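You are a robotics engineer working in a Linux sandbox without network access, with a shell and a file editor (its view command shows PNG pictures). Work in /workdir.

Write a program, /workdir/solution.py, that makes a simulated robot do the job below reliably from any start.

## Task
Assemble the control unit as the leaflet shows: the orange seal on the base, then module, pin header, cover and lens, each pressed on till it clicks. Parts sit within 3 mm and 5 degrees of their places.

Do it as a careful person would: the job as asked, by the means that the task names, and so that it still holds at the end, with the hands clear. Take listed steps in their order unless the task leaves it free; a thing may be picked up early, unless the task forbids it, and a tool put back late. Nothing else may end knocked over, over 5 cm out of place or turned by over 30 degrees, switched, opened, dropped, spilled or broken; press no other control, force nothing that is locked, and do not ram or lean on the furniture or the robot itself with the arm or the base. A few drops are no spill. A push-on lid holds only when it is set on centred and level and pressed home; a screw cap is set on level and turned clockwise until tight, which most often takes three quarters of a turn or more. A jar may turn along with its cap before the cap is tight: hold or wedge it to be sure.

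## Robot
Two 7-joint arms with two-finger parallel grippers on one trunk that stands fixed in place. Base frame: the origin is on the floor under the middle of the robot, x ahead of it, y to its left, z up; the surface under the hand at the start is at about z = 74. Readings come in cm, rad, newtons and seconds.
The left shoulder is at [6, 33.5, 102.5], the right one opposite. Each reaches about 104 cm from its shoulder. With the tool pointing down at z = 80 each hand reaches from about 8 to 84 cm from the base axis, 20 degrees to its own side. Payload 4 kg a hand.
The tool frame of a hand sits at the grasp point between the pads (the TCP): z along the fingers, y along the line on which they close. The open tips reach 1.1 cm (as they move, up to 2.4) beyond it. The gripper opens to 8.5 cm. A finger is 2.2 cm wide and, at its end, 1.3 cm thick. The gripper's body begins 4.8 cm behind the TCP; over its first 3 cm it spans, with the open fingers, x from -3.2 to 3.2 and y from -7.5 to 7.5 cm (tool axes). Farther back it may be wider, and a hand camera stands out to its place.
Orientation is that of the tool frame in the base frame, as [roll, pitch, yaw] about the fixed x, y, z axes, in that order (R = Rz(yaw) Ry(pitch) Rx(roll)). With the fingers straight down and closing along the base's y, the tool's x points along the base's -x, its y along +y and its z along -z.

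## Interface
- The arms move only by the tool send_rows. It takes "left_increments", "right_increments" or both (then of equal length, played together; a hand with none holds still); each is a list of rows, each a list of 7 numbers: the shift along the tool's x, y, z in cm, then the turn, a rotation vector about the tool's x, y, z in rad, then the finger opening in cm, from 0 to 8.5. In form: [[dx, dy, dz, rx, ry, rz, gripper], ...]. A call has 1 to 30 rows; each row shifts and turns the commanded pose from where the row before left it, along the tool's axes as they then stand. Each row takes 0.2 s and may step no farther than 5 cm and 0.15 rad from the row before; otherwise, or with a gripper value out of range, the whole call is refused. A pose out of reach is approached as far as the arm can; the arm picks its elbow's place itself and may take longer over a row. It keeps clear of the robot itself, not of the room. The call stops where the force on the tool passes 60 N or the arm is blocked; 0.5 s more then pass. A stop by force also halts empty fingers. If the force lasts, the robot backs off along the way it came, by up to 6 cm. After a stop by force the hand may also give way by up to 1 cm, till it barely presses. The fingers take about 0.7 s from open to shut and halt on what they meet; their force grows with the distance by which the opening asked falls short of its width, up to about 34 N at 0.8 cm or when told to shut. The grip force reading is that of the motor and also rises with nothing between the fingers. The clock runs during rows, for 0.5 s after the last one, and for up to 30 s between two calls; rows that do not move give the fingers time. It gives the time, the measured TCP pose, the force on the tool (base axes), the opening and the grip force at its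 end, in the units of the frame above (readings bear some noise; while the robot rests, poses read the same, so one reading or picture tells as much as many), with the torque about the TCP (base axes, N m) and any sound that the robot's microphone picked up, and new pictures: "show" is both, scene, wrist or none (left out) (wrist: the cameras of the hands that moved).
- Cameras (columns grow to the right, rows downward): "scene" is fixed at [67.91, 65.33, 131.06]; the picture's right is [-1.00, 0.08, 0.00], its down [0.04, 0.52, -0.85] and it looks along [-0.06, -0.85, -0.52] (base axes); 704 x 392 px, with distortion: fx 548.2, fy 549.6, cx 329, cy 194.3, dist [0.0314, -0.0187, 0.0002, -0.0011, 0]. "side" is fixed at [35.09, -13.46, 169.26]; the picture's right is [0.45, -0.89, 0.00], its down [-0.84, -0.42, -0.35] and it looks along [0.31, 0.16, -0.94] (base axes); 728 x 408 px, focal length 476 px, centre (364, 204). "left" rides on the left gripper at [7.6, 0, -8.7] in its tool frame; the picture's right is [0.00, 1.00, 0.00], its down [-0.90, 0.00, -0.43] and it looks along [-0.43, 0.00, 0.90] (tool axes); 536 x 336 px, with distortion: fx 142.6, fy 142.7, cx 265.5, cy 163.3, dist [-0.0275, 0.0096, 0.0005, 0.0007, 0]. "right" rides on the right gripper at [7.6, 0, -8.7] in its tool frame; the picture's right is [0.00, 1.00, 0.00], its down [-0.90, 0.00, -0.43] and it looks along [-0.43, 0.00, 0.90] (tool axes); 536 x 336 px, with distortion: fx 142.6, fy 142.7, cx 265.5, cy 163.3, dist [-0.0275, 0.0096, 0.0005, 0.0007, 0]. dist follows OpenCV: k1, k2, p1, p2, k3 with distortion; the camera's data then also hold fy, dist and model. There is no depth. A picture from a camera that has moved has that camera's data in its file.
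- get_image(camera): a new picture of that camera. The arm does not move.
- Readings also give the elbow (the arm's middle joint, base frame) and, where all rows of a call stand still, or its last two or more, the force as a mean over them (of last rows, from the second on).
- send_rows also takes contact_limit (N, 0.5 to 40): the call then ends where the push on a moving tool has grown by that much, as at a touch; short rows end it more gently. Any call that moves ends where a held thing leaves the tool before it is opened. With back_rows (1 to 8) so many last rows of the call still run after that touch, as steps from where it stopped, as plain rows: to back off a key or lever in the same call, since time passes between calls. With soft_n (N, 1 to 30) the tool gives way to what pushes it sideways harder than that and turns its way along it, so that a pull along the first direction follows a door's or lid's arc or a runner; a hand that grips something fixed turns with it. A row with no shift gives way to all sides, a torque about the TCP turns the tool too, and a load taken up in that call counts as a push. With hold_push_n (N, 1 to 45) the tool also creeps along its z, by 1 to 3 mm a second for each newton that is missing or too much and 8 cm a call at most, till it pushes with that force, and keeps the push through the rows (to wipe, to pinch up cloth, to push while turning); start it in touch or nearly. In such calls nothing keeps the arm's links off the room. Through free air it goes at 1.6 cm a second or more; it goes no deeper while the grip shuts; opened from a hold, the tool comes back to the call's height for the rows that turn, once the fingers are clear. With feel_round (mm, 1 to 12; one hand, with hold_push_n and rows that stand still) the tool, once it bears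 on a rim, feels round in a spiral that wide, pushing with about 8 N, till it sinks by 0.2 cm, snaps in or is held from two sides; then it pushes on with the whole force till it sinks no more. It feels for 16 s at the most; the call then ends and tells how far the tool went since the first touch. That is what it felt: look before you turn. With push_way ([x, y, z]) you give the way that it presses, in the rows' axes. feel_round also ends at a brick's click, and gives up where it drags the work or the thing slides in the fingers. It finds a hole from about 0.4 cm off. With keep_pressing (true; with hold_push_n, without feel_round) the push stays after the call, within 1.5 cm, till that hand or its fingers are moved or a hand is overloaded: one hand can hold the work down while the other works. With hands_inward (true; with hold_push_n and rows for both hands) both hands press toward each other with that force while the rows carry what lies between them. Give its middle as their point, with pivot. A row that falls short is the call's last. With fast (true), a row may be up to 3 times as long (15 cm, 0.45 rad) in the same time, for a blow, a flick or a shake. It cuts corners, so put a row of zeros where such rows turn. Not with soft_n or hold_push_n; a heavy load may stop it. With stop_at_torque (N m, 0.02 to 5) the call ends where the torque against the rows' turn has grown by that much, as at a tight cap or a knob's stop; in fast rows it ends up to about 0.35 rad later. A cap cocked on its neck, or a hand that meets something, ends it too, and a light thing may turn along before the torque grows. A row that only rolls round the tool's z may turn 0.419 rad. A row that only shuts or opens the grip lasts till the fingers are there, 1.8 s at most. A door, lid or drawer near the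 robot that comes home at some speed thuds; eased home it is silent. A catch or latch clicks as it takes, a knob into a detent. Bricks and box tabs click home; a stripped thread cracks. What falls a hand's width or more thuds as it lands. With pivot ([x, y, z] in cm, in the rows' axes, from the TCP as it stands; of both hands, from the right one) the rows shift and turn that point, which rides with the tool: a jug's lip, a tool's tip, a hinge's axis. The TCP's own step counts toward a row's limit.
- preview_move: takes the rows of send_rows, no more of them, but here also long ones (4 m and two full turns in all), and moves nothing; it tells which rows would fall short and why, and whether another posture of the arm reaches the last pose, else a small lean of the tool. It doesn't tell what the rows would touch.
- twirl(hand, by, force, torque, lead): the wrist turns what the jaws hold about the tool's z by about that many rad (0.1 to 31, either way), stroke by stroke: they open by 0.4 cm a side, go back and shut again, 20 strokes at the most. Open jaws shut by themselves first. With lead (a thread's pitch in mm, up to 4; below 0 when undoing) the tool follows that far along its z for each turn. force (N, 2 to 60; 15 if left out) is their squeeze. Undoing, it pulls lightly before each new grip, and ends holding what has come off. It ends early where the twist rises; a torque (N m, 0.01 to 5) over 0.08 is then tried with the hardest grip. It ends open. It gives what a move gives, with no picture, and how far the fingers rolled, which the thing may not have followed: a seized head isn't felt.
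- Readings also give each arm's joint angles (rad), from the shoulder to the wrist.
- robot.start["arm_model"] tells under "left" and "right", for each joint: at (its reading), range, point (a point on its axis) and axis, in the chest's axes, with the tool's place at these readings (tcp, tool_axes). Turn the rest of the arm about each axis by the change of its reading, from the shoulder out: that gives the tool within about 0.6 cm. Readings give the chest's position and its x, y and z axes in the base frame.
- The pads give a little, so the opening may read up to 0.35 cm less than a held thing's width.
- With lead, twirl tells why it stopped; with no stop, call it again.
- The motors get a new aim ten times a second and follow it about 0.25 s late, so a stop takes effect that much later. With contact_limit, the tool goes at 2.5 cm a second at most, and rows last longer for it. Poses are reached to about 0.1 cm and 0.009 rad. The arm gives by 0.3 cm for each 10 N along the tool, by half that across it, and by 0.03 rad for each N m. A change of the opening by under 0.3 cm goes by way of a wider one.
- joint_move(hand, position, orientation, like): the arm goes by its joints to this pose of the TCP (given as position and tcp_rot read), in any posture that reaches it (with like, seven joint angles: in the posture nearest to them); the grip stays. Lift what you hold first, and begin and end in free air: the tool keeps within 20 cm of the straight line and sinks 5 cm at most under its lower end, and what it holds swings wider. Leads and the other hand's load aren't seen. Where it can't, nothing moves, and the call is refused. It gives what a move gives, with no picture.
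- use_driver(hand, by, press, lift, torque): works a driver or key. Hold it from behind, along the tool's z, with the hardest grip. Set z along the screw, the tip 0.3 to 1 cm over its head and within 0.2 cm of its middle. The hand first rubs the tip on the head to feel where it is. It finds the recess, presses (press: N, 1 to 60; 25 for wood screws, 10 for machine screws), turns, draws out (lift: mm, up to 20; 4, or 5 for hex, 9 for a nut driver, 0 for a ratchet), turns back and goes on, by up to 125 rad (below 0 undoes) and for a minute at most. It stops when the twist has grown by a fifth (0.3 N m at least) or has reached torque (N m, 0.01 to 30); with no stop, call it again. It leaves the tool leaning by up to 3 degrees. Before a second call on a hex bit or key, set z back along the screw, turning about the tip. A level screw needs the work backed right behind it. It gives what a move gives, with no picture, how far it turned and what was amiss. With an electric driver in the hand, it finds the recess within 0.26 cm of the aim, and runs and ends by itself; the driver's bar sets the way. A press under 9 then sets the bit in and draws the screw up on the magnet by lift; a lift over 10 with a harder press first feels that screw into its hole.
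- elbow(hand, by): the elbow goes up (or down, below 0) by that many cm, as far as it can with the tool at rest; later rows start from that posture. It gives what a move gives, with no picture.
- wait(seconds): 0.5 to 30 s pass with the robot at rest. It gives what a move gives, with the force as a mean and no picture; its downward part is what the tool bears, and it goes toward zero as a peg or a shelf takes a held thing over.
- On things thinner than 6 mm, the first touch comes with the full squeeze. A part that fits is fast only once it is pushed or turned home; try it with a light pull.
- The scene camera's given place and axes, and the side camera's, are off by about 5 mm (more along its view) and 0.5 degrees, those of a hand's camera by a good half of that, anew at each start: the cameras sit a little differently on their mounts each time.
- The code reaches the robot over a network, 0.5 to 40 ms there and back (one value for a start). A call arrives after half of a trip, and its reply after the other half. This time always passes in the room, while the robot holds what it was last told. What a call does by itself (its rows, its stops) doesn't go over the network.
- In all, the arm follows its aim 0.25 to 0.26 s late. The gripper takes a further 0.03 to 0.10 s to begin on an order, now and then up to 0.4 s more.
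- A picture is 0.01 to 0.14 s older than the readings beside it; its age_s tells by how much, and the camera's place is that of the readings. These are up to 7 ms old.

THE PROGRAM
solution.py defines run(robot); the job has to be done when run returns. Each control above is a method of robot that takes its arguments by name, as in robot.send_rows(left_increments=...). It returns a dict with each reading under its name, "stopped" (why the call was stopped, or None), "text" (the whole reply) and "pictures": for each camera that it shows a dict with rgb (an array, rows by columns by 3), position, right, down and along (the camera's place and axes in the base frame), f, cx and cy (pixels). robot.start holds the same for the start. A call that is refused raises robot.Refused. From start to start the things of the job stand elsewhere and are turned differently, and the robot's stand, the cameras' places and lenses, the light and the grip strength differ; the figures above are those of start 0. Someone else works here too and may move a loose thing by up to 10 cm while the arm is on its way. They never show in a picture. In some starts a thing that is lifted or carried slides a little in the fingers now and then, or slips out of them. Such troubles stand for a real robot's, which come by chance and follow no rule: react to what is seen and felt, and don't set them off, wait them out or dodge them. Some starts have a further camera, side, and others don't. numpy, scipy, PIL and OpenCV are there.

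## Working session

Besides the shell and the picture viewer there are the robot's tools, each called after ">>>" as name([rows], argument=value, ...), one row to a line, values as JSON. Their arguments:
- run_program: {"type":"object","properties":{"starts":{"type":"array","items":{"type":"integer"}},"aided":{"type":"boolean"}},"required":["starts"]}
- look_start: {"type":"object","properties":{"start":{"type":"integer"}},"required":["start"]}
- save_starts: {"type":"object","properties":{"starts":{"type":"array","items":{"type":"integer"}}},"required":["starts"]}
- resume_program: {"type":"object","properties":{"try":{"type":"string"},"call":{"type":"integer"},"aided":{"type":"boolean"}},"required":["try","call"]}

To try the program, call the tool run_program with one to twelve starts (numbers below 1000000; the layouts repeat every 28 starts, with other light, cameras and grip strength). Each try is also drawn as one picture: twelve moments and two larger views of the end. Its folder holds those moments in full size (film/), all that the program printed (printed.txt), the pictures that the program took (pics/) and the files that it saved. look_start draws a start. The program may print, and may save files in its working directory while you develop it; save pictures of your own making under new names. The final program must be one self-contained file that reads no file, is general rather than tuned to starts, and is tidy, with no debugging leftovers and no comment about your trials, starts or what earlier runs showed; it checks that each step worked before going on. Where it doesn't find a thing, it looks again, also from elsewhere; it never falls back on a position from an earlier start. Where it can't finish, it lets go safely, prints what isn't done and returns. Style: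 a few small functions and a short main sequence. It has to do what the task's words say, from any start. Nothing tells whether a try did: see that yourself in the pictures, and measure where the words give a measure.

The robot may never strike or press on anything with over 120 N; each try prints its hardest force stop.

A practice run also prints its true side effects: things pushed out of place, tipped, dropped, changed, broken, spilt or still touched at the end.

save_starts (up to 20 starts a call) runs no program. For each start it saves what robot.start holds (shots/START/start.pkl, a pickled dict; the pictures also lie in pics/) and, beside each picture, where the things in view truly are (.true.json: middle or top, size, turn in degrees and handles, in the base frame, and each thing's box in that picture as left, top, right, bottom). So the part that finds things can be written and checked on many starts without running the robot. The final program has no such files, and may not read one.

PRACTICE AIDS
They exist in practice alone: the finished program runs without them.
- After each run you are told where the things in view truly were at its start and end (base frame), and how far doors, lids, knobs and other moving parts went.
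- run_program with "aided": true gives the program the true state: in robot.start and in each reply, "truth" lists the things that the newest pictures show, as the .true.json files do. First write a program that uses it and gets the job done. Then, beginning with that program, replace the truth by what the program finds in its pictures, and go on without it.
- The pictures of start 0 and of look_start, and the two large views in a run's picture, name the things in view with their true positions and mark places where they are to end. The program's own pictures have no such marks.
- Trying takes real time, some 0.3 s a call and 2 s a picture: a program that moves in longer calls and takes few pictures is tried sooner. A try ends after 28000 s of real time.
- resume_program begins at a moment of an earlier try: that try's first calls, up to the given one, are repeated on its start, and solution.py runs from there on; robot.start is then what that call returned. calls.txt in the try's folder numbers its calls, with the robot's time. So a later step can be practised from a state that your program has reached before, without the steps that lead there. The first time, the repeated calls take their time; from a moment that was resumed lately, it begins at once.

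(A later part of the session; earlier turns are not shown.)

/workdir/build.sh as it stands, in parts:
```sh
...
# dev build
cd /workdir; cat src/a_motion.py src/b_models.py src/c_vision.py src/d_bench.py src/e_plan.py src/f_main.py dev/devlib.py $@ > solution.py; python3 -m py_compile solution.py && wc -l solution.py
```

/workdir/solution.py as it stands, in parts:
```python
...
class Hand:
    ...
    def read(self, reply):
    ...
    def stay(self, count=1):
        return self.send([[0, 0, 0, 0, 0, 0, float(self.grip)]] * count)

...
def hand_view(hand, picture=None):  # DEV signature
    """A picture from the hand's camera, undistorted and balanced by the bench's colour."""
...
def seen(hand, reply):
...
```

```bash
cd /workdir; cat src/c_vision.py
```

```text
# ---------------------------------------------------------------- seeing

SOFT, TRUST, OUTLIER = 0.8, 0.02, 12
MOUNT_DOUBT = np.array([.3, .3, .3, .006, .006, .006])
BENCH_HEIGHT = 74.0         # about; a touch tells more
FINE = 4                    # subpixels per pixel when a part is drawn


def blur(image, sigma):
    return cv2.GaussianBlur(image, (2 * int(2.5 * sigma + .5) + 1,) * 2, sigma)


def classify(rgb):
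    """The colour class of each pixel of a balanced picture."""
    red, green, blue = np.moveaxis(blur(rgb, 0.6), -1, 0)
    total = red + green + blue + 1
    warmth, tint = (red - blue) / total, (green - (red + blue) / 2) / total
    return np.select([total < 90, tint > .035, (warmth > -.03) & (tint < -.28 * (warmth + .12) - .005), warmth > .02,
                      (warmth < -.17) & (tint < -.03), total < np.where(warmth < -.1, 190, 240), warmth < -.09],
                     [DARK, GREEN, RED, ORANGE, BLUE, DARK, BENCH], LIGHT)


class View:
    """A pinhole camera with, for each colour, how much each pixel speaks for it (1) or against it (-1)."""

    def __init__(self, given, lens, hand=None):
        self.given, self.lens, self.hand = given, lens, hand
        self.rgb = self.hidden = self.evidence = None

    @property
    def camera(self):
        return self.given @ self.hand.mount if self.hand else self.given

    def project(self, points):
        local = apply(np.linalg.inv(self.camera), points) @ self.lens.T
        return local[..., :2] / np.maximum(local[..., 2:], 1e-3)

    def sample(self, image, points):
        """The image's values at points in space, NaN where these are out of sight."""
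        column, row = np.moveaxis(np.clip(np.rint(self.project(points)), -1, 1e4).astype(int), -1, 0)
        inside = (column >= 0) & (column < image.shape[1]) & (row >= 0) & (row < image.shape[0])
        row, column = row * inside, column * inside
        values = image[row, column].astype(np.float32)
        values[~inside | self.hidden[row, column]] = np.nan
        return values


def behind_gripper(view):
    """The pixels whose rays meet the fingers, the gripper's body or what it holds."""
    camera = np.linalg.inv(view.hand.tool) @ view.camera
    rows, columns = np.indices(view.rgb.shape[:2])
    rays = np.dstack([columns, rows, np.ones_like(rows)]) @ (camera[:3, :3] @ np.linalg.inv(view.lens)).T
    _, y, z = np.moveaxis(camera[:3, 3] + rays * ((1.2 - camera[0, 3]) / np.minimum(rays[..., :1], -1e-6)), -1, 0)
    return (z < -4.3) | ((z < 1.6) & (np.abs(y) > 2.9)) if view.hand.grip == WIDE else z < 5


def hand_view(hand, picture=None):  # DEV signature
    """A picture from the hand's camera, undistorted and balanced by the bench's colour."""
    if picture is None:  # DEV
        hand.stay()
        picture = seen(hand, hand.robot.get_image(camera=hand.side))["pictures"][hand.side]
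    given = pose(picture["position"])
    given[:3, :3] = np.c_[picture["right"], picture["down"], picture["along"]]
    lens = np.array([[picture["f"], 0, picture["cx"]], [0, picture.get("fy", picture["f"]), picture["cy"]], [0, 0, 1]])
    view = View(given, lens, hand)
    view.rgb = np.float32(cv2.undistort(picture["rgb"], lens, np.array(picture.get("dist", np.zeros(5)))))
    view.hidden = behind_gripper(view) | (view.rgb.max(axis=2) == 0)
    middle = np.mgrid[52:78:1., -40:40:1., BENCH_HEIGHT:BENCH_HEIGHT + 1].reshape(3, -1).T
    samples = view.sample(view.rgb, middle)
    if np.isfinite(samples[:, 0]).sum() > 300:
        hand.balance = COLOURS[BENCH] / np.nanmedian(samples, axis=0)
    view.rgb *= hand.balance
    view.classes = classify(view.rgb)
    view.evidence = np.float32([np.where(view.classes == colour, 1, -1) for colour in range(len(COLOURS))])
    return view


CELL = 0.25
GRID = np.moveaxis(np.mgrid[30:100:CELL, -60:60:CELL, 0:1], 0, -1)[:, :, 0]


def top_view(views, height):
    """The views merged into one from far above, true for things at this height."""
    layers = np.array([view.sample(view.classes, GRID + height * UP) for view in views])
    seen = np.maximum(np.isfinite(layers).sum(axis=0), 1)
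    top = View(tool_pose(GRID[0, 0] + (height + 1e4) * UP, np.pi / 2), np.diag([1e4 / CELL, 1e4 / CELL, 1]))
    top.evidence = np.float32([2 * (layers == colour).sum(axis=0) / seen - 1 for colour in range(len(COLOURS))])
    return top


def cells(points):
    """The index of the grid cells under these points."""
    index = np.clip((points[..., :2] - GRID[0, 0, :2]) / CELL, 0, np.subtract(GRID.shape[:2], 1)).astype(int)
    return index[..., 0], index[..., 1]


def distance_to(mask):
    return ndimage.distance_transform_edt(~mask) * CELL


def beyond_bench(bare):
    """Where the bench ends or the leaflet stands: the wide areas in which no bare bench was seen."""
    size = int(12 / CELL)
    return ndimage.maximum_filter(ndimage.uniform_filter(np.float32(bare), size) < .04, size + 2)


class Patch:
    """The piece of a view round a part, in which the part's model is drawn and compared."""

    def __init__(self, view, model, place, margin):
        self.view, self.model = view, model
        pixels = view.project(apply(place, corners(model)))
        size = np.array(view.evidence.shape[:0:-1])
        self.low = np.clip(pixels.min(axis=0) - margin, 0, size - 8).astype(int)
        high = np.clip(pixels.max(axis=0) + margin, self.low + 8, size).astype(int)
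        self.box = np.s_[self.low[1]:high[1], self.low[0]:high[0]]
        self.shape = tuple(high - self.low)[::-1]
        self.colours = np.array([face[0] for face in model])
        contours = [contour for face in model for contour in face[3]]
        self.points = np.concatenate(contours)
        self.cuts = np.cumsum([len(contour) for contour in contours])[:-1]
        firsts = np.array([face[3][0][:3] for face in model])
        self.origins, self.normals = firsts[:, 0], np.cross(firsts[:, 1] - firsts[:, 0], firsts[:, 2] - firsts[:, 1])

    def draw(self, place, fine):
        """The numbers of the faces in sight, and how much of each pixel each of them covers."""
        eye = (np.linalg.inv(place) @ self.view.camera)[:3, 3]
        pixels = (self.view.project(apply(place, self.points)) - self.low + .5) * fine - .5
        outlines = iter(np.split(np.rint(np.clip(pixels, -1e4, 1e4) * 16).astype(np.int32), self.cuts))
        polygons = [[next(outlines) for _ in face[3]] for face in self.model]
        facing = np.flatnonzero(np.sum((eye - self.origins) * self.normals, axis=1) > 0)
        image = np.zeros(np.multiply(self.shape, fine), np.uint8)
        for i in sorted(facing, key=lambda i: min(eye[2] - self.model[i][1], self.model[i][2] - eye[2])):
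            cv2.fillPoly(image, polygons[i], int(i + 1), shift=4)
        faces = np.union1d(np.flatnonzero(cv2.calcHist([image], [0], None, [255], [1, 256])), facing[:1])
        masks = (cv2.compare(image, int(i + 1), cv2.CMP_EQ) for i in faces)
        return faces, np.float32([cv2.resize(mask, self.shape[::-1], interpolation=cv2.INTER_AREA) for mask in masks]) / 255

    def layers(self, place):
        """How much of each pixel each of the model's colours covers, and the main colour."""
        faces, cover = self.draw(place, 2)
        layers = {colour: cover[self.colours[faces] == colour].sum(axis=0) for colour in set(self.colours[faces])}
        return layers, max(layers, key=lambda colour: layers[colour].sum())

    def colouring(self, place):
        """The share of the model's main colour that the picture shows where it should."""
        layers, main = self.layers(place)
        return layers[main][self.view.classes[self.box] == main].sum() / max(layers[main].sum(), 1)

    def agreement(self, place, shifts):
        """How well the picture's colours agree with the model's at each shift."""
        wanted, main = self.layers(place)
        inside = sum(wanted.values())
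        wanted[main] -= .3 * (cv2.dilate(inside, np.ones((7, 7))) - inside)
        centre = apply(place, self.points).mean(axis=0)
        moves = np.rint(self.view.project(centre + shifts) - self.view.project(centre[None])).clip(-500, 500).astype(int)
        first, size = moves.min(axis=0), np.ptp(moves, axis=0) + self.shape[::-1]
        crop = np.c_[np.eye(2), -self.low - first]
        total = sum(cv2.matchTemplate(cv2.warpAffine(self.view.evidence[colour], crop, size), template, cv2.TM_CCORR)
                    for colour, template in wanted.items())
        return total[moves[:, 1] - first[1], moves[:, 0] - first[0]]

    def background(self, alpha, colour):
        """The picture with the part, and all that has its colour, filled in from around."""
        rgb = self.view.rgb[self.box]
        own = cv2.dilate(np.uint8(self.view.classes[self.box] == colour), np.ones((3, 3)))
        known = np.float32((cv2.dilate(alpha, np.ones((3, 3))) < .1) & (own == 0))[..., None]
        filled = COLOURS[BENCH]
        for sigma in (8, 3, 1.2):
            filled = (blur(rgb * known, sigma) + .02 * filled) / (blur(known, sigma)[..., None] + .02)
        return np.where(known > 0, rgb, filled)

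    def flow(self, place, faces, cover):
        """How each pixel's column and row change with each small shift and turn of the part."""
        camera = np.linalg.inv(place) @ self.view.camera
        eye, lens = camera[:3, 3], self.view.lens @ camera[:3, :3].T
        rows, columns = np.mgrid[self.box]
        rays = np.float32(np.dstack([columns, rows, np.ones_like(rows)]) @ np.linalg.inv(lens).T)
        depth = 1e-4 * np.linalg.norm(eye)
        for i, share in zip(faces, cover):
            extent = (self.model[i][3][0] - eye) @ lens[2]
            plane = (self.origins[i] - eye) @ self.normals[i] / np.minimum(rays @ self.normals[i], -1e-9)
            depth = depth + share * np.clip(plane, extent.min(), extent.max())
        depth = (depth / (cover.sum(axis=0) + 1e-4))[..., None]
        shifts = [(lens[axis] - pixels[..., None] * lens[2]) / depth for axis, pixels in enumerate((columns, rows))]
        return np.float32([np.moveaxis(np.dstack([shift, np.cross(eye + rays * depth, shift)]), -1, 0) for shift in shifts])

    def equations(self, place, sigma):
        """The normal equations for a small step of the part, and the mismatch with and without the part.

        Each face takes the colour that the picture shows there; only detail of about the blur's size counts.
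        """
        def band(image):
            return (blur(image, sigma) - blur(image, 2 + 2 * sigma)).reshape(-1, *image.shape[2:])

        faces, cover = self.draw(place, FINE)
        cover = np.array([blur(face, SOFT) for face in cover])
        rgb, alpha, palette = self.view.rgb[self.box], cover.sum(axis=0), COLOURS[self.colours[faces]]
        background = self.background(alpha, self.colours[faces[cover.sum(axis=(1, 2)).argmax()]])
        soft = blur(background, SOFT)
        design = np.array([band(face) for face in cover])
        solver = np.float32(np.linalg.inv(design @ design.T + TRUST * sigma ** 3 * np.eye(len(faces)))) @ design
        rest = band(rgb - soft * (1 - alpha[..., None]))
        palette = palette + solver @ (rest - design.T @ palette)
        error, layer = rest - design.T @ palette, np.tensordot(cover, palette, (0, 0))
        edges = [np.gradient(layer, axis=axis) - soft * np.gradient(alpha, axis=axis)[..., None] for axis in (1, 0)]
        across, down = self.flow(place, faces, cover)[..., None]
        slopes = np.array([band(change) for change in -across * edges[0] - down * edges[1]])
        slopes -= design.T @ (solver @ slopes)
        size, bare = (np.sum(values ** 2, axis=1) / OUTLIER ** 2 for values in (error, band(rgb - soft)))
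        weighted = (slopes / (1 + size)[:, None]).reshape(6, -1) / 30 ** 2
        return weighted @ slopes.reshape(6, -1).T, weighted @ error.ravel(), [np.log1p(size).sum(), np.log1p(bare).sum()]


def adjoint(matrix):
    """Carries a small step (shift, turn) from the axes of a pose into those of its parent."""
    rotation = matrix[:3, :3]
    return np.block([[rotation, np.cross(matrix[:3, 3], rotation.T).T], [np.zeros((3, 3)), rotation]])


@dataclass
class Belief:
    """Where a model is expected, and the doubt about that as shifts and turns about its middle."""
    model: list
    place: np.ndarray
    doubt: tuple


def refine(belief, views, place, blurs, calibrate=False):
    """Move a model till it matches the views. Gives its place, and each view's mismatch with and without it.

    With calibrate, the mount of the camera that took the views is corrected as well.
    """
    hand, frame, inverse = views[0].hand, pose(middle_of(belief.model, belief.place)), np.linalg.inv
    prior = np.diag(1 / np.square(np.r_[belief.doubt, MOUNT_DOUBT * (1 if calibrate else 1e-4)]))
    patches = [Patch(view, belief.model, place, 12) for view in views]
    for sigma in blurs:
        strayed = between(frame, place @ inverse(belief.place) @ frame) + between(np.eye(4), hand.mount if calibrate else np.eye(4))
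        matrix, vector, mismatch = prior, -prior @ np.concatenate(strayed), []
        for patch in patches:
            square, pull, cost = patch.equations(place, sigma)
            chain = np.c_[adjoint(inverse(place) @ frame), -adjoint(inverse(place) @ patch.view.camera)]
            matrix, vector, mismatch = matrix + chain.T @ square @ chain, vector + chain.T @ pull, mismatch + [cost]
        step = np.linalg.solve(matrix, vector)
        place = frame @ pose(step[:3], step[3:6]) @ inverse(frame) @ place
        if calibrate:
            hand.mount = hand.mount @ pose(step[6:9], step[9:])
    return place, np.array(mismatch)


def best_fit(beliefs, views, calibrate=False):
    """Of several beliefs, the one that explains most. Gives its place and the share explained in each view."""
    fits = []
    for belief in beliefs:
        place, mismatch = refine(belief, views, belief.place, (3, 2, 2, 1.3))
        colours = sum(Patch(view, belief.model, place, 4).agreement(place, np.zeros((1, 3)))[0] for view in views)
        fits.append((np.diff(mismatch).sum() + colours, place, belief))
    _, place, belief = max(fits, key=lambda fit: fit[0])
    if calibrate:
        place, _ = refine(belief, views, belief.place, (4, 4, 3, 3, 2, 1.3), calibrate)
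    place, mismatch = refine(belief, views, place, (1, 1, 1), calibrate)
    coloured = np.mean([Patch(view, belief.model, place, 4).colouring(place) for view in views]) > .5
    return place, coloured * (1 - mismatch[:, 0] / np.maximum(mismatch[:, 1], 1))


def search(model, views, places, shifts):
    """Each place at the shift where the colours agree best, the best first."""
    found = []
    for place in places:
        scores = sum(Patch(view, model, place, 4).agreement(place, shifts) for view in views)
        found.append((scores.max(), pose(shifts[scores.argmax()]) @ place))
    return [place for _, place in sorted(found, key=lambda entry: -entry[0])]


def middle_of(model, place):
    points = corners(model)
    return apply(place, (points.min(axis=0) + points.max(axis=0))[None] / 2)[0]


def turned(model, place, turn):
    """A place turned about the model's middle."""
    middle = middle_of(model, place)
    return pose(middle, turn) @ pose(-middle) @ place


def resting(model, point, turn, headings=np.radians(np.arange(0, 360, 15))):
    """Poses of a model that lies on a point after a turn, one for each heading."""
    lying = pose(turn=turn)
    foot = np.r_[middle_of(model, lying)[:2], apply(lying, corners(model))[:, 2].min()]
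    return [pose(point, heading * UP) @ pose(-foot) @ lying for heading in headings]
```

```bash
cd /workdir; cat src/d_bench.py src/e_plan.py
```

```text
# ---------------------------------------------------------------- finding things

CLEAR = 5.5                 # height above the bench at which hands and parts travel
SLIDE = .8                  # how far a part may have slid down the fingers
ENOUGH = .3                 # share of a picture's detail that a model must explain
SURVEY = ((57, 18, -2.9), (66, 10, 0), (62, 9, 1.4))    # x, y and heading of the left hand; the right one mirrors them
NEARBY = np.mgrid[-3:3.01:.15, -3:3.01:.15, 0:3.6:.5].reshape(3, -1).T      # shifts at which a model is tried
CLOSE = np.mgrid[-.6:.61:.1, -.6:.61:.1, -.6:.61:.2].reshape(3, -1).T


class Bench:
    """The hands, and what they have found out about the bench and the things on it."""

    def __init__(self, robot):
        self.hands = [Hand(robot, side) for side in ("left", "right")]
        self.height = BENCH_HEIGHT
        self.overview = []                              # the views of the last survey
        self.room = np.zeros(GRID.shape[:2])            # from each cell to the next thing or edge
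        self.beyond = np.zeros(GRID.shape[:2])          # how far each cell lies beyond the usable bench, or within (< 0)
        self.points = {}                                # where each thing was last seen or let go
        self.base, self.base_views = None, []
        self.fitted = []

    @property
    def clicks(self):
        return sum(hand.clicks for hand in self.hands)

    def nearest(self, point):
        return self.hands[int(point[1] < 0)]

    def overhang(self, points):
        """How far each point reaches into the space of the leaflet, which leans back from its foot."""
        depth = self.beyond[cells(points)] * (points[..., 0] > 65)
        return excess(depth, .45 * excess(points[..., 2], self.height))

    def unit(self, *more):
        """The model of the base with the parts that are on it."""
        parts = [*self.fitted, *more]
        hidden = "module" if any(part.name == "cover" for part in parts) else None
        return BASE + [face for part in parts if part.name != hidden for face in shifted(part.model, part.seat)]


def travel(bench, hand, goal):
    """Go to a pose, or as near as keeps the hand and its load above all things and clear of the leaflet."""
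    outline = hand_outline(hand.opening, hand.opening)
    if hand.task:
        load = apply(np.linalg.inv(hand.task.hold), corners(hand.task.part.model))
        outline = np.r_[outline, load, load + SLIDE * UP]

    def clearing(tools):
        points = apply(tools, outline)
        lift = excess(bench.height + CLEAR, points[..., 2].min())
        return pose((-bench.overhang(points + lift * UP).max(), 0, lift))

    goal = clearing(goal) @ goal
    for attempt in range(4):
        if attempt == 2:
            hand.unwind(bench.height + 20)
        start = raised(hand.tool, clearing(hand.tool)[2, 3])
        detour = clearing(hand.path(start, goal))
        waypoints = [start, detour @ start, detour @ goal, goal] if np.abs(detour[:3, 3]).max() > .3 else [start, goal]
        if hand.move(*waypoints, step=2.5 if hand.task else 4.5) or attempt and distance(hand.tool, goal) < 3:
            return
    raise Setback(f"the {hand.side} hand does not get to {goal[:3, 3].round()}")


def call_up(bench, hand):
    """Park the other hand."""
    for other in bench.hands:
        if other is not hand and distance(other.tool, other.home) > 3:
            travel(bench, other, other.home)


def look(bench, hand, tool):
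    call_up(bench, hand)
    travel(bench, hand, tool)
    return hand_view(hand)


def survey(bench):
    """Look the whole bench over with both hands."""
    bench.overview = [look(bench, hand, tool_pose((x, y * hand.sign, bench.height + 20), heading * hand.sign))
                      for hand in bench.hands for x, y, heading in SURVEY]
    bare = top_view(bench.overview, bench.height).evidence[BENCH] > 0
    outside = beyond_bench(bare)
    bench.room, bench.beyond = distance_to(~bare), distance_to(~outside) - distance_to(outside)


def free_spots(bench, radius):
    """Points on the bench with that much room round them, nearest to the middle of both arms' reach first."""
    points = GRID[bench.room > min(radius, bench.room.max() - .5)] + bench.height * UP
    for taken in bench.points.values():
        gaps = np.linalg.norm(points - taken, axis=1)
        points = points[gaps >= min(radius + 4, gaps.max())]
    return points[np.argsort(np.linalg.norm(points[:, :2] - (58, 0), axis=1))]


def feel_height(bench):
    """Touch the bench with closed fingers where it is bare."""
    for _ in range(3):
        point = free_spots(bench, 6)[0]
        hand = bench.nearest(point)
        touch = hand.facing(point, 2, fingertip(0) * UP)
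        view = look(bench, hand, touch)
        if np.nanmean(view.sample(view.classes == BENCH, GRID[:17, :17] - GRID[8, 8] + point)) > .97:
            break
        survey(bench)
    hand.set_grip(0)
    if hand.move(raised(touch, 1.2), step=1, contact_limit=TOUCH):
        hand.move(raised(touch, -1.2), step=.1, contact_limit=TOUCH)
    height = apply(hand.tool, hand_outline(0, 0))[:, 2].min()
    log('felt', hand.side, point, '%.3f' % height, hand.force, np.degrees(lean_of(hand.tool)))  # DEV
    if abs(height - bench.height) < 1:
        bench.height = height
    travel(bench, hand, hand.tool)
    hand.set_grip(WIDE)


def spot(bench, model, views, wrong):
    """The point on the bench at which views from afar seem to show a model, other than the wrong ones."""
    top = top_view(views, bench.height + .65 * corners(model)[:, 2].max())
    top.evidence[:, bench.beyond > 0] = -1
    points = GRID[(bench.beyond < 0) & (np.abs(GRID[..., 1]) < 50)]
    for point in wrong:
        points = points[np.linalg.norm(points[:, :2] - point[:2], axis=1) > 2.5]
    places = resting(model, GRID[100, 200] + bench.height * UP, (0, 0, 0))
    return middle_of(model, search(model, [top], places, points - GRID[100, 200])[0])


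def lay(bench, part, place):
    """A fitted place made to rest on the bench, where it nearly does."""
    for turn in part.turns:
        up = (place @ np.linalg.inv(pose(turn=turn)))[:3, 2]
        if up[2] > np.cos(.04):
            place = turned(part.model, place, np.cross(up, UP))
    gap = apply(place, corners(part.model))[:, 2].min() - bench.height
    return raised(place, -gap) if gap < .2 else place


def as_usual(part, model, views, point):
    """Beliefs about a part that lies near a point in one of its usual ways."""
    flat = part is HOUSING
    beliefs = []
    for turn in part.turns:
        upright = turn == part.turns[0]
        headings = np.radians(np.arange(0, 360 / (part.symmetry if upright else 1), 15))
        places = search(model, views, resting(model, point, turn, headings), NEARBY[NEARBY[:, 2] == 0] if flat else NEARBY)
        places = places[:3 if upright else 1] + ([turned(model, places[0], np.pi * UP)] if len(headings) > 12 else [])
        tilt = part.tilt if upright else .1
        beliefs += [Belief(model, place, (2, 2, .005 if flat else 1, tilt, tilt, .3)) for place in places]
    return beliefs


def as_fallen(part, views, point):
    """Beliefs about a part that may lean on something in any way."""
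    model = part.model
    turns = [tilt * np.array([np.cos(way), np.sin(way), 0]) for tilt in np.arange(.4, part.tumble, .45)
             for way in np.linspace(0, 2 * np.pi / part.symmetry, 1 + int(12 * np.sin(tilt) / part.symmetry), endpoint=False)]
    places = [place for turn in turns for place in resting(model, point, turn, np.radians(np.arange(0, 360, 24)))]
    places = search(model, views, places, NEARBY[NEARBY[:, 2] < 2])[:8]
    for step in (.2, .1, .1):
        nudges = step * np.r_[np.zeros((1, 3)), np.eye(3), -np.eye(3)]
        places = [search(model, views, [turned(model, place, nudge) for nudge in nudges], CLOSE)[0] for place in places]
    return [Belief(model, place, (2, 2, 1, .3, .3, .3)) for place in places]


def measure(bench, part, models, views, point, calibrate):
    """The place of a part that close views show near a point, and the share of each view that it explains."""
    point = np.r_[point[:2], bench.height]
    beliefs = [belief for model in models for belief in as_usual(part, model, views, point)]
    place, shares = best_fit(beliefs, views, calibrate)
    if part is not HOUSING and np.median(shares) < 2.2 * ENOUGH:
        return best_fit([Belief(part.model, place, beliefs[0].doubt), *as_fallen(part, views, point)], views)
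    return place, shares


def look_round(bench, hand, point, twist=0):
    """Close views of a point from three sides."""
    rolls = np.array([-1.3, .55, 2.4])[::1 if hand.roll(hand.tool) < MID_ROLL else -1] + twist
    return [look(bench, hand, hand.facing(point, roll, 6.5 * UP)) for roll in rolls]


def glance(bench, hand, point):
    """A view of a point from a loaded hand, turned so that the load hangs over the bare bench and far from its edge."""
    wanted = hand.roll(hand.task.goal @ hand.task.hold)
    rolls = np.r_[wanted, -1.8:3:.3]
    tools = np.array([hand.facing(point, roll, np.array([7, 0, 9])) for roll in rolls])
    below = cells(tools[:, :3, 3])
    cost = np.abs(rolls - wanted) + excess(bench.beyond[below], -9) + .3 * excess(4, bench.room[below])
    return [look(bench, hand, tools[cost.argmin()])]


def locate(bench, part, models, hand=None, calibrate=False):
    """Find a thing and measure its place from close by. Gives the place and the views."""
    holding, wrong = hand and hand.task, []
    point = bench.points.get(part.name)
    if point is None:
        point = spot(bench, models[0], bench.overview, wrong)
    for attempt in range(3 if holding else 9):
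        viewer = hand or bench.nearest(point)
        views = glance(bench, viewer, point) if holding else look_round(bench, viewer, point, .2 * (attempt % 3))
        if calibrate:
            viewer.mount = np.eye(4)
        place, shares = measure(bench, part, models, views, point, calibrate)
        report(bench, 'locate', part, place, shares, views)  # DEV
        if (shares.min() - .15 if calibrate else np.median(shares)) > ENOUGH:
            bench.points[part.name] = middle_of(part.model, place)
            return lay(bench, part, place), views
        if attempt % 3 == 1 and not holding:
            survey(bench)
        elif attempt:
            wrong = wrong[-1:] + [point]
        point = spot(bench, models[0], views if attempt == 0 or holding else bench.overview, wrong)
    raise (Setback if holding else Lost)(f"the {part.name} is not to be seen")


def locate_unit(bench, hand=None, maybe=None, calibrate=False):
    """Measure the base's place; one more part may be on it by now."""
    models = [bench.unit()] + ([bench.unit(maybe)] if maybe else [])
    bench.base, views = locate(bench, HOUSING, models, hand, calibrate)
    bench.base_views = views if len(views) > 1 else bench.base_views


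# ---------------------------------------------------------------- choosing a grasp

LEANS = np.radians([0, 6, -6, 12, -12, 18, -18, 25, -25, 33, -33, 42, -42, 52, -52, 62, -62, 70, -70])
TALLEST = np.array([0, 3.1, 1.35, 2, 3.1, 4.7, 3])     # what each colour can reach above the bench
PLAY = 1.1                  # how much wider than the part the fingers come down
DETOUR = 2.5                # the cost of setting a part down on the way
HOPELESS = 20               # the cost from which a plan is not tried


@dataclass
class Plan:
    part: Part
    hand: Hand
    grip: Grip
    place: np.ndarray       # where the part lies
    pick: np.ndarray        # the tool in the part's frame as it takes hold
    hold: np.ndarray        # the same once the part is in the fingers
    goal: np.ndarray        # where the part is to go
    direct: bool            # onto the unit, or else to a better place on the bench


def holds(grip):
    """Tool poses in the part's frame that leave room at the seat, and a cost for each."""
    face = np.stack(np.meshgrid(np.linspace(-.5, .5, 45) * grip.length, 0, np.linspace(*grip.heights, 12)), -1).reshape(-1, 3)
    reach = max(grip.length / 2 - 1.2, .6)
    found = []
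    for lean, along, lift in itertools.product(LEANS, np.linspace(-reach, reach, 7), (0, .3, .7)):
        floors = grip.floors or ((1.1, grip.heights[0] + .06),)
        tip = max(height + min(1.1 * abs(np.sin(lean)), (half + along * np.sign(lean)) * abs(np.tan(lean)) if half < 1 else 9)
                  for half, height in floors)
        pad = tool_pose((along, 0, tip + lift), 0, (0, lean, 0))
        x, _, z = apply(np.linalg.inv(pad), face).T
        touching = face[(np.abs(x) < 1.05) & (z < 0) & (z > -3.7)]
        if len(touching):
            tool = pose(turn=grip.heading * UP) @ pose((0, grip.aside, 0)) @ pad @ pose((0, 0, -fingertip(grip.width)))
            offset = abs(touching[:, 0].mean()) + .2 * abs(along) + grip.aside
            found += [(tool @ pose(turn=flip * UP), len(touching), offset, abs(lean)) for flip in (0, np.pi)]
    tools, area, offset, lean = map(np.array, zip(*found))
    cost = 4 * (1 - area / area.max()) ** 2 + .25 * offset + lean * (.7 + .5 * lean)
    return tools[cost < 4], cost[cost < 4]


def unit_height(bench, points):
    """How high the unit stands at each point, NaN beside it."""
    local = apply(np.linalg.inv(bench.base), points)[..., :2]
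    heights = np.full(local.shape[:-1], np.nan)
    over = (np.abs(local) < corners(BASE).max(axis=0)[:2]).all(axis=-1)
    near, tops = local[over], 0
    for _, _, top, (contour, *_) in bench.unit():
        if np.ptp(contour[:, 2]) == 0:
            tops = np.maximum(tops, top * ((near >= contour.min(axis=0)[:2]) & (near <= contour.max(axis=0)[:2])).all(axis=-1))
    heights[over] = tops
    return heights


def hindrance(bench, points, views):
    """How deep each set of points lies in things; views show where low places are free."""
    height = points[..., 2] - bench.height
    low = height < CLEAR - .7
    ceiling = np.full(low.sum(), CLEAR - .7)
    for view in views:
        ceiling = np.fmin(ceiling, view.sample(TALLEST[view.classes], points[low]))
    unit = unit_height(bench, points[low])
    depth = 20 * excess(-height, 0) + 2 * bench.overhang(points)
    depth[low] += np.minimum(excess(np.where(np.isnan(unit), ceiling, unit), height[low]), .5)
    return depth.sum(axis=-1)


def pose_costs(bench, hand, grip, tools, views):
    """The cost of having the hand at these poses, and of rising from them."""
    cost = np.maximum(hand.strain(tools), hand.strain(raised(tools, CLEAR)))
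    possible = np.isfinite(cost)
    cost[possible] += hindrance(bench, apply(tools[possible], hand_outline(grip.width, grip.width + PLAY)), views)
    return cost


def plans(bench, part, place, views, goals, direct, tried):
    """(cost, plan) for the best ways to bring a part to one of the goals, which are (pose, cost)."""
    found = []
    sways = np.array([pose(turn=(angle, 0, 0)) for angle in ((0,) if direct else (0, .09, -.09, .18, -.18))])
    for hand, grip in itertools.product(bench.hands, part.grips):
        if direct and not grip.floors:
            continue
        tools, cost = holds(grip)
        if place[2, 2] < -.2 and not direct:
            tools, cost = np.r_[tools, grip.overturn @ tools], np.r_[cost, cost]
        picks = (part.alike(np.eye(4))[:, None, None] @ tools @ sways[:, None]).reshape(-1, *tools.shape)
        taking = pose_costs(bench, hand, grip, place @ picks, views)
        taking += np.tile(np.abs(sways[:, 1, 2]) * (6 + 20 * (np.ptp(grip.heights) < .8)), part.symmetry)[:, None]
        for plan in tried:
            taking += .5 * (np.abs(place @ picks - plan.place @ plan.pick).max(axis=(-1, -2)) < .5)
        cost = cost + taking.min(axis=0)
        good = np.flatnonzero(cost < HOPELESS / 2)
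        giving = np.array([pose_costs(bench, hand, grip, goal @ tools[good], bench.base_views if direct else bench.overview) + extra
                           for goal, extra in goals])
        ranking = sorted(zip(cost[good] + giving.min(axis=0), good, giving.argmin(axis=0)))
        found += [(total, Plan(part, hand, grip, place, picks[taking[:, i].argmin(), i], tools[i], goals[goal][0], direct))
                  for total, i, goal in ranking[:8] if total < HOPELESS]
    return found


def rests(bench, part):
    """Poses on the free bench for a part, with a cost that is least when it stands as it would on the unit."""
    point = free_spots(bench, np.abs(corners(part.model)[:, :2]).max() + 2.5)[0]
    angles = np.arange(-6, 6) * np.pi / 6
    headings = np.arctan2(bench.base[1, 0], bench.base[0, 0]) + angles
    return [(place, DETOUR + 2 * np.linalg.norm(turn) + .2 * abs(angle))
            for turn in part.turns for place, angle in zip(resting(part.model, point, turn, headings), angles)]


def choose(bench, part, place, views, tried):
    """The best plan that the arm can follow."""
    seats = [(seat, 0) for seat in part.alike(bench.base @ pose(part.seat))]
    options = plans(bench, part, place, views, seats, True, tried)
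    relayed = bool(tried) and not tried[-1].direct
    if min((cost for cost, _ in options), default=np.inf) > DETOUR + 1 + 5 * relayed:
        survey(bench)
        options += plans(bench, part, place, views, rests(bench, part), False, tried)
    for cost, plan in sorted(options, key=lambda option: option[0]):
        pick, put = place @ plan.pick, plan.goal @ plan.hold
        call_up(bench, plan.hand)
        if plan.hand.reaches(raised(pick, CLEAR), pick, raised(pick, CLEAR), raised(put, CLEAR), put):
            report_plan(cost, plan, place)  # DEV
            return plan
    raise Setback(f"no hand can take the {part.name} as it lies")
```

```bash
cd /workdir; cat src/f_main.py dev/devlib.py dev/x5.py
```

```text
# ---------------------------------------------------------------- assembling

BACK = pose((0, 0, -2.5))   # the last stretch of the way to a part runs along the fingers
FIRM = 9                    # newtons that press a part home
SQUEEZE = .55               # how much less than a part's width the fingers are asked for
ATTEMPTS = 24               # for all parts together


def reach_down(hand, grasp, opening):
    """Bring the open fingers round a part; if they meet something, draw them back and give False."""
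    hand.set_grip(opening)
    for goal, step in ((grasp @ BACK, .6), (grasp @ pose((0, 0, -.6)), .3), (grasp, .15)):
        if not hand.move(goal, step=step, contact_limit=TOUCH) and distance(hand.tool, goal) > .2:
            hand.move(hand.tool @ BACK, step=.6)
            return False
        hand.settle(goal)
    return True


def take(bench, plan, views):
    """Look at a part once more from just above it, and close the fingers on it."""
    hand, part = plan.hand, plan.part
    if views[0].hand is not hand:
        views = look_round(bench, hand, middle_of(part.model, plan.place))
    views = [*views, look(bench, hand, plan.place @ plan.pick @ BACK)]
    place, shares = best_fit([Belief(part.model, plan.place, (.2, .2, .2, .03, .03, .05))], views)
    report(bench, 'hover', part, place, shares, views)  # DEV
    if shares[-1] < ENOUGH / 2:
        raise Setback(f"the {part.name} is no longer where it was")
    grasp = lay(bench, part, place) @ plan.pick
    if not any(reach_down(hand, grasp, plan.grip.width + play) for play in (PLAY, PLAY / 2)):
        raise Setback(f"something is in the way to the {part.name}")
    hand.set_grip(plan.grip.width - SQUEEZE)
    log('  took %.2f' % hand.opening, between(grasp, hand.tool)[0], hand.force, hand.reply[hand.side + '_gripper_force'])  # DEV
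    if abs(hand.opening - plan.grip.width) > .3:
        raise Setback(f"the fingers missed the {part.name}")
    plan.hold = plan.hold @ pose(between(grasp, hand.tool)[0] * (1, 0, 1))
    hand.task = plan
    hand.move(raised(hand.tool, 1.5), step=.5)


def push(hand, goal, force):
    """Go down to a pose, and beyond it, till there is a click or the push is that firm. Gives the height that is left."""
    hand.stay(2)
    idle, clicks = hand.force[2], hand.clicks
    for level in np.arange(hand.tool[2, 3] - goal[2, 3] - .29, -1, -.29):
        missing = force - (hand.force[2] - idle)
        if missing < 2 or hand.clicks != clicks or not hand.move(raised(goal, level), step=.1, contact_limit=min(missing, force)):
            break
    log('  pushed', between(goal, hand.tool)[0], '%.1f' % (hand.force[2] - idle), hand.clicks, hand.reply['stopped'])  # DEV
    return hand.tool[2, 3] - goal[2, 3]


def circle_down(hand, goal):
    """Come down in a narrowing spiral, so that the seal slips over the collar of the base."""
    turns = np.linspace(0, 1, 28)
    offsets = np.c_[.42 * (1 - turns) * np.cos(21 * turns), .42 * (1 - turns) * np.sin(21 * turns), .8 - .45 * turns]
    hand.move(raised(goal, .8), step=.2, contact_limit=TOUCH)
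    hand.move(*[pose(offset) @ goal for offset in offsets], contact_limit=2 * FIRM)


def insert(bench, hand):
    """Press the part in the hand onto its seat, till it clicks or at least stands in it."""
    plan, clicks = hand.task, hand.clicks
    part, hover = plan.part, plan.part.entry + .8
    for near in (.25, .45, .7):
        locate_unit(bench, hand)
        plan.goal = min(part.alike(bench.base @ pose(part.seat)), key=lambda seat: np.linalg.norm(between(seat, plan.goal)[1]))
        goal = plan.goal @ plan.hold
        travel(bench, hand, goal)
        hand.move(raised(goal, hover), step=.6, contact_limit=TOUCH)
        hand.settle(raised(goal, hover))
        peek(bench, hand)  # DEV
        if not part.clicks:
            circle_down(hand, goal)
        left = push(hand, goal, FIRM if part.clicks else TOUCH)
        if hand.clicks > clicks or hand.clicks == clicks and abs(left) < near:
            return
        hand.move(raised(hand.tool, hover), step=.5)
        if hand.clicks < clicks:
            raise Setback("a part has come loose")
    raise Setback(f"the {part.name} does not go home")


def set_down(bench, hand):
    """Stand the part in the hand on the bench."""
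    goal = hand.task.goal @ hand.task.hold
    travel(bench, hand, goal)
    if hand.move(raised(goal, 1), step=.6, contact_limit=TOUCH):
        push(hand, goal, 3)


def let_go(bench, hand):
    """Open the fingers a little, draw them out and rise."""
    if hand.task:
        bench.points[hand.task.part.name] = middle_of(hand.task.part.model, hand.tool @ np.linalg.inv(hand.task.hold))
    hand.task = None
    if hand.grip < WIDE:
        if hand.grip < hand.opening - .3:
            hand.set_grip(hand.opening + PLAY)
        hand.move(hand.tool @ BACK, step=.6)
        travel(bench, hand, hand.tool)
        hand.set_grip(WIDE)


def put_away(bench, hand):
    """Free a hand after a setback, setting down what it still holds."""
    if hand.holding:
        plan = hand.task
        plan.goal, _ = min(rests(bench, plan.part), key=lambda rest: rest[1] + pose_costs(
            bench, hand, plan.grip, (rest[0] @ plan.hold)[None], bench.overview)[0])
        with suppress(Setback):
            set_down(bench, hand)
    with suppress(Setback):
        let_go(bench, hand)


def sits(bench, part):
    """Whether the part is seen at its seat; one that has yet to click may stand a little proud."""
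    locate_unit(bench, maybe=part)
    seat = bench.base @ pose(part.seat)
    place, shares = best_fit([Belief(part.model, seat, (.3, .3, .3, part.tilt / 3, part.tilt / 3, .1))], bench.base_views)
    shift, turn = np.linalg.norm(between(seat, place), axis=1) / (3 if part.clicks else 1)
    report(bench, 'sits', part, place, shares, bench.base_views, seat)  # DEV
    return np.median(shares) > ENOUGH and shift < .2 and turn < .04


def press(bench, part):
    """Press with closed fingers on a part that stands in its seat."""
    top = apply(bench.base @ pose(part.seat), corners(part.model)[:, 2].max() * UP[None])[0]
    hand = bench.nearest(top)
    tool = hand.facing(top, 1.5, fingertip(0) * UP)
    call_up(bench, hand)
    travel(bench, hand, raised(tool, 1))
    hand.set_grip(0)
    hand.move(raised(tool, 1), step=.6, contact_limit=TOUCH)
    hand.settle(raised(tool, 1))
    push(hand, tool, FIRM + 4)
    hand.move(raised(tool, 2), step=.6)
    hand.set_grip(WIDE)


def clicked(bench, parts):
    """Whether as many clicks stand as these parts should give."""
    return bench.clicks >= sum(part.clicks for part in parts)


def is_home(bench, part):
    """Whether a part is heard or seen to be home. While a click is missing, the parts that lie open are pressed."""
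    parts = [*bench.fitted, part]
    if part.clicks and clicked(bench, parts):
        return True
    if not sits(bench, part):
        return False
    for i, other in reversed(list(enumerate(parts))):
        if not clicked(bench, parts) and all(abs(later.seat[0] - other.seat[0]) > 2 for later in parts[i + 1:]):
            press(bench, other)
    return clicked(bench, parts)


def bring(bench, part, tried):
    """Take a part and press it onto the unit, or set it down where it can be taken better."""
    place, views = locate(bench, part, [part.model])
    plan = choose(bench, part, place, views, [plan for plan in tried if plan.part is part])
    tried.append(plan)
    take(bench, plan, views)
    (insert if plan.direct else set_down)(bench, plan.hand)
    let_go(bench, plan.hand)


def assemble(bench):
    """Fit the parts in their order, going back to one that has come loose."""
    tried = []
    for _ in range(ATTEMPTS):
        part = PARTS[len(bench.fitted)]
        try:
            bring(bench, part, tried)
        except Setback as setback:
            print(f"Trying again: {setback}.")
            log('SETBACK', setback)  # DEV
            for hand in bench.hands:
                put_away(bench, hand)
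        while not clicked(bench, bench.fitted):
            part = bench.fitted.pop()
        with suppress(Setback):
            if is_home(bench, part):
                bench.fitted.append(part)
        if len(bench.fitted) == len(PARTS):
            return


def run(robot):
    bench = Bench(robot)
    start(bench, robot)  # DEV
    try:
        for hand in bench.hands:
            hand.move(hand.home)
        survey(bench)
        feel_height(bench)
        for hand in bench.hands:
            locate_unit(bench, hand, calibrate=True)
        assemble(bench)
    except (Setback, Lost) as trouble:
        print(f"Stopping: {trouble}.")
    for hand in bench.hands:
        put_away(bench, hand)
        with suppress(Setback):
            travel(bench, hand, hand.home)
    missing = [part.name for part in PARTS[len(bench.fitted):]]
    print(f"Not fitted: {', '.join(missing)}." if missing else "The control unit is assembled.")

# ---- dev only
import pickle, time
np.set_printoptions(precision=2, suppress=True, linewidth=170)
_LOG = open('log.txt', 'w'); _T0 = time.time(); _TRUTH = {}; _PICS = []; _REC = []; _B = []
NAMES = {'base':'housing base','seal':'frame seal','module':'driver module','header':'pin header','cover':'housing cover','lens':'signal lens'}
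HALF = {'base':.74,'seal':.2,'module':.9,'header':1.77,'cover':1.48,'lens':.85}
def log(*a): print(*a, file=_LOG, flush=True)
def things(r):
    t = r.get('truth')
    if isinstance(t, dict): t = t.get('things', t)
    return {x['name']: x for x in t} if t else {}
def start(bench, robot):
    _B.append(bench); _TRUTH.update(things(robot.start))
def note(hand):
    r = hand.reply
    extra = [l for l in r['text'].split('\n') if not l.startswith(('left_', 'right_', 'chest', 'time_s')) and 'joints allow' not in l and l.strip()]
    extra = [l.split('; the commanded')[0].replace('the force on the tool changed by as much as was asked', 'touch') for l in extra]
    if extra: log('    >', hand.side, '%.0fs' % r['time_s'], hand.tool[:3, 3], ' | '.join(extra)[:230])
def seen(hand, reply):
    for n, t in things(reply).items():
        o = _TRUTH.get(n)
        if o and np.linalg.norm(np.subtract(o['centre'], t['centre'])) > .6 and not (hand.task and NAMES[hand.task.part.name] == n):
            log('    moved', n, o['centre'], '->', t['centre'], t['yaw'], t['tilt'])
    _TRUTH.update(things(reply))
    p = dict(reply['pictures'][hand.side]); p['rgb'] = cv2.imencode('.png', p['rgb'])[1]
    _PICS.append(dict(side=hand.side, tool=hand.tool.copy(), pic=p, truth=dict(_TRUTH), opening=hand.opening, grip=hand.grip, q=hand.reply[hand.side + '_joint angles']))
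    return reply
def report(bench, tag, part, place, shares, views, expected=None):
    mid = middle_of(part.model, place); yaw = np.degrees(np.arctan2(place[1, 0], place[0, 0])); tilt = np.degrees(np.arccos(np.clip(place[2, 2], -1, 1)))
    s = '%-7s %-6s %s #%d at %s yaw %.0f tilt %.1f share %s' % (tag, part.name, views[0].hand.side[0], len(_PICS) - 1, mid, yaw, tilt, shares)
    t = _TRUTH.get(NAMES[part.name])
    if t:
        per = 360 / part.symmetry
        s += ' | err %s yaw %.0f true tilt %d' % (apply(place, HALF[part.name] * UP[None])[0] - t['centre'], (yaw - t['yaw'] + per / 2) % per - per / 2, t['tilt'])
    if expected is not None:
        d = between(expected, place); s += ' | vs expected %s %s' % (d[0], np.degrees(d[1]).round(1))
    log(s)
    _REC.append(dict(tag=tag, part=part.name, place=place, shares=shares, last=len(_PICS) - 1, n=len(views), mount=views[0].hand.mount.copy(), expected=expected, fitted=len(bench.fitted), height=bench.height))
def report_plan(cost, plan, place):
    k, g = place @ plan.pick, plan.goal @ plan.hold
    log('PLAN %s cost %.2f %s width %.1f hold %s lean %.0f/%.0f roll %.1f/%.1f direct %s  [%.0fs real]' % (plan.part.name, cost, plan.hand.side, plan.grip.width, plan.hold[:3, 3], np.degrees(np.linalg.norm(lean_of(k))), np.degrees(np.linalg.norm(lean_of(g))), plan.hand.roll(k), plan.hand.roll(g), plan.direct, time.time() - _T0))
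def finish(bench):
    log('END real %.0fs cpu %.0fs sim %.0fs pictures %d' % (time.time() - _T0, time.process_time(), max(h.reply['time_s'] for h in bench.hands), len(_PICS)))
    pickle.dump((_PICS, _REC), open('rec.pkl', 'wb'))
import ctypes, glob as _glob
try: ctypes.CDLL(_glob.glob(np.__path__[0] + '.libs/libscipy_openblas*')[0]).scipy_openblas_set_num_threads64_(1)
except Exception as e: log('blas', e)
cv2.setNumThreads(1)
def wrapped(f):
    def run(robot):
        try: f(robot)
        except Exception:
            import traceback; log(traceback.format_exc()); print('DEV CRASH')
        finally:
            if _B: finish(_B[0])
    return run
run = wrapped(run)
def peek(bench, hand):
    if not _TRUTH: return
    seen(hand, hand.robot.get_image(camera=hand.side)); plan = hand.task
    t, b = _TRUTH[NAMES[plan.part.name]], _TRUTH[NAMES['base']]
    seat = pose(b['centre'], np.radians(b['yaw']) * UP) @ pose(plan.part.seat)
    mine = apply(hand.tool @ np.linalg.inv(plan.hold), HALF[plan.part.name] * UP[None])[0]; per = 360 / plan.part.symmetry
    log('  truly off', apply(np.linalg.inv(seat), np.array([t['centre']]))[0, :2], 'slid %.2f' % (mine[2] - t['centre'][2]), 'tilt', t['tilt'], 'yaw %.0f' % ((t['yaw'] - b['yaw'] + per / 2) % per - per / 2))

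# scenario: drops brought about on purpose, and a cover turned over
import os
_START = int(os.getcwd().split('start')[-1]); _RNG = np.random.default_rng(_START); _DONE = set(); ATTEMPTS = 17
OVER = {16, 17, 18}; PLAIN = {21, 22, 23}
_insert = insert
def insert(bench, hand):
    part = hand.task.part
    if part.name not in _DONE and _START not in PLAIN and (part.name == 'lens' if _START in OVER else _RNG.random() < (.8 if part.clicks else .4)):
        _DONE.add(part.name)
        things_ = [p for n, p in bench.points.items() if n not in [q.name for q in (*bench.fitted, part)]] + [t['centre'] for n, t in _TRUTH.items() if n != NAMES[part.name] and 'leaflet' not in n]
        things_ = [p for p in things_ if bench.beyond[cells(np.array(p))] < -9 and p[1] * hand.sign > -12] or [free_spots(bench, 4)[0]]
        point = np.array(things_[_RNG.integers(len(things_))]) + np.r_[_RNG.uniform(-3, 3, 2), 0]
        if _START in OVER: point = free_spots(bench, 4)[0]
        goal = hand.tool.copy(); goal[:3, 3] = point
        travel(bench, hand, goal)
        log('SCENARIO drop', part.name, hand.tool[:3, 3])
        hand.set_grip(hand.opening + 1.5)
    _insert(bench, hand)
def spoil(bench, part, turns, mirrored=False):
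    global holds
    place, views = locate(bench, part, [part.model]); survey(bench)
    point = free_spots(bench, np.abs(corners(part.model)[:, :2]).max() + 3.5)[0]
    goals = [(p, 0) for turn in turns for p in resting(part.model, point, turn, np.arange(12) * np.pi / 6)]
    real = holds
    if mirrored: holds = lambda grip: (grip.overturn @ real(grip)[0], real(grip)[1])
    options = plans(bench, part, place, views, goals, False, []); holds = real
    for cost, plan in sorted(options, key=lambda option: option[0]):
        pick, put = place @ plan.pick, plan.goal @ plan.hold
        call_up(bench, plan.hand)
        if plan.hand.reaches(raised(pick, CLEAR), pick, raised(pick, CLEAR), raised(put, CLEAR), put):
            report_plan(cost, plan, place); log('SCENARIO spoil', part.name)
            try: take(bench, plan, views); set_down(bench, plan.hand); let_go(bench, plan.hand)
            except Setback as e: log('SETBACK', e); put_away(bench, plan.hand)
            return
_assemble = assemble
def assemble(bench):
    if _START in OVER: spoil(bench, PARTS[3], [(0, 2.15, 0), (0, -2.15, 0)])
    _assemble(bench)
```

```bash
cd /workdir; cat > final.py <<'EOF'
import re, sys, py_compile
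names = 'a_motion b_models c_vision d_bench e_plan f_main'.split()
text = ''.join(open(f'src/{n}.py').read() for n in names)
a = '''def hand_view(hand, picture=None):  # DEV signature
    """A picture from the hand's camera, undistorted and balanced by the bench's colour."""
    if picture is None:  # DEV
        hand.stay()
        picture = seen(hand, hand.robot.get_image(camera=hand.side))["pictures"][hand.side]
'''
b = '''def hand_view(hand):
    """A picture from the hand's camera, undistorted and balanced by the bench's colour."""
    hand.stay()
    picture = hand.robot.get_image(camera=hand.side)["pictures"][hand.side]
'''
assert a in text
text = text.replace(a, b)
text = ''.join(l for l in text.splitlines(True) if '# DEV' not in l)
assert 'DEV' not in text
out = sys.argv[1] if len(sys.argv) > 1 else 'solution.py'
open(out, 'w').write(text)
py_compile.compile(out, doraise=True)
print(len(text.splitlines()), 'lines')
EOF
python3 final.py /tmp/final_test.py; python3 -m pyflakes /tmp/final_test.py 2>&1 | head; cat lg.sh dev/g.sh; cp -r src old/w6
```

```text
1184 lines
python3.13: No module named pyflakes
#!/bin/bash
# lg.sh run from to
sed -e 's/stopped in row \([0-9]*\) ([a-z]* hand)/row \1/' -e 's/  */ /g' -e 's/\[ /[/g' -e 's/ \]/]/g' -e 's/the force on the tool changed by as much as was asked.*/touch/' runs/$1/log.txt | grep -n "" | sed -n "${2:-1},${3:-400}p" | cut -c1-${W:-200}
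#!/bin/bash
# g.sh run first-pattern count : compact log from the first match on
W=175 ./lg.sh $1 1 3000 | grep -v "locate base" | sed -e 's/ at \[[^]]*\] yaw/ yaw/' -e 's/\[\([0-9]*\)s real\]//' -e 's/\([ [-]\)0\./\1./g' | awk -v p="$2" -v n=$3 '$0~p{f=1} f&&n-->0'
```

```bash
cd /workdir; grep -n "SCENARIO drop lens" runs/021_start11/log.txt; dev/g.sh 021_start11 "SCENARIO drop lens" 70
```

```text
144:SCENARIO drop lens [62.02  3.64 83.49]
144:SCENARIO drop lens [62.02 3.64 83.49]
145:SETBACK the lens has slipped out of the fingers
146: moved signal lens [64.1, 15.5, 74.8] -> [70.0, 5.6, 74.9] -49.0 162
148:sits lens l #141 yaw -176 tilt .0 share [. . .] | err [-7.75 -1.91 3.21] yaw -7 true tilt 162 | vs expected [.09 .01 -.01] [. . -.6]
149:locate lens l #144 yaw 8 tilt .1 share [. . .] | err [-11.56 -.04 2.6] yaw -3 true tilt 162
150:locate lens l #147 yaw -1 tilt .1 share [.93 .96 .97] | err [-.09 -.04 -.25] yaw -13 true tilt 162
151:PLAN lens cost .12 left width 1.3 hold [-.35 . 3.05] lean 6/6 roll 2.2/2.5 direct True 
152:hover lens l #148 yaw -1 tilt .1 share [.93 .95 .97 .95] | err [-.09 -.04 -.23] yaw -13 true tilt 162
153: took 1.32 [.02 .04 -.04] [. . .1] 14.7
155: truly off [.03 .03] slid -.04 tilt 161 yaw 12
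156: > left 1526s [62.67 3.76 80.82] row 4: touch
157: pushed [-.07 -.01 -.46] 1.9 3 row 4: touch
159: truly off [-.07 .04] slid -.06 tilt 163 yaw 11
160: > left 1544s [62.68 3.76 80.79] row 5: touch
161: pushed [-.06 -. -.43] 1.2 3 row 5: touch
162: moved signal lens [62.5, 3.7, 79.6] -> [62.4, 3.7, 78.7] -74.0 163
164:sits lens l #155 yaw -175 tilt .0 share [.87 .86 .9] | err [. -.01 -.21] yaw -11 true tilt 163 | vs expected [-.05 .02 .37] [. -. .6]
165: > left 1594s [62.41 3.68 81.72] row 6: touch
166: pushed [-. -.07 -.46] .3 3 row 6: touch
167: > left 1615s [58.11 3.35 81.] row 5: touch
168: pushed [.03 .01 .03] 1.7 3 row 5: touch
169:locate lens l #158 yaw 10 tilt .1 share [.84 .83 .86] | err [-.06 . -.43] yaw -1 true tilt 141
170:PLAN lens cost .11 left width 1.3 hold [. . 3.09] lean 0/0 roll -.7/2.6 direct True 
171:hover lens l #159 yaw 9 tilt .3 share [.84 .82 .85 .9] | err [-.05 .01 -.44] yaw -2 true tilt 141
172: took 1.28 [.03 .03 .02] [-.2 . -.5] 14.4
174: truly off [.22 -.09] slid -.37 tilt 141 yaw 2
175: pushed [-.04 -.02 -.04] 7.3 3 None
176: moved signal lens [62.2, 3.8, 79.9] -> [62.3, 3.7, 78.6] 98.0 141
178:sits lens l #164 yaw -175 tilt .0 share [.85 .82 .84] | err [-.1 -. -.12] yaw -3 true tilt 141 | vs expected [.13 -.02 .36] [. -. .7]
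179: > left 1724s [62.36 3.54 81.67] row 3: touch
180: pushed [.13 -.08 -.41] 1.3 3 row 3: touch
181: pushed [-.02 .04 .04] 11.8 3 None
182:END real 2211s cpu 305s sim 1750s pictures 165
```

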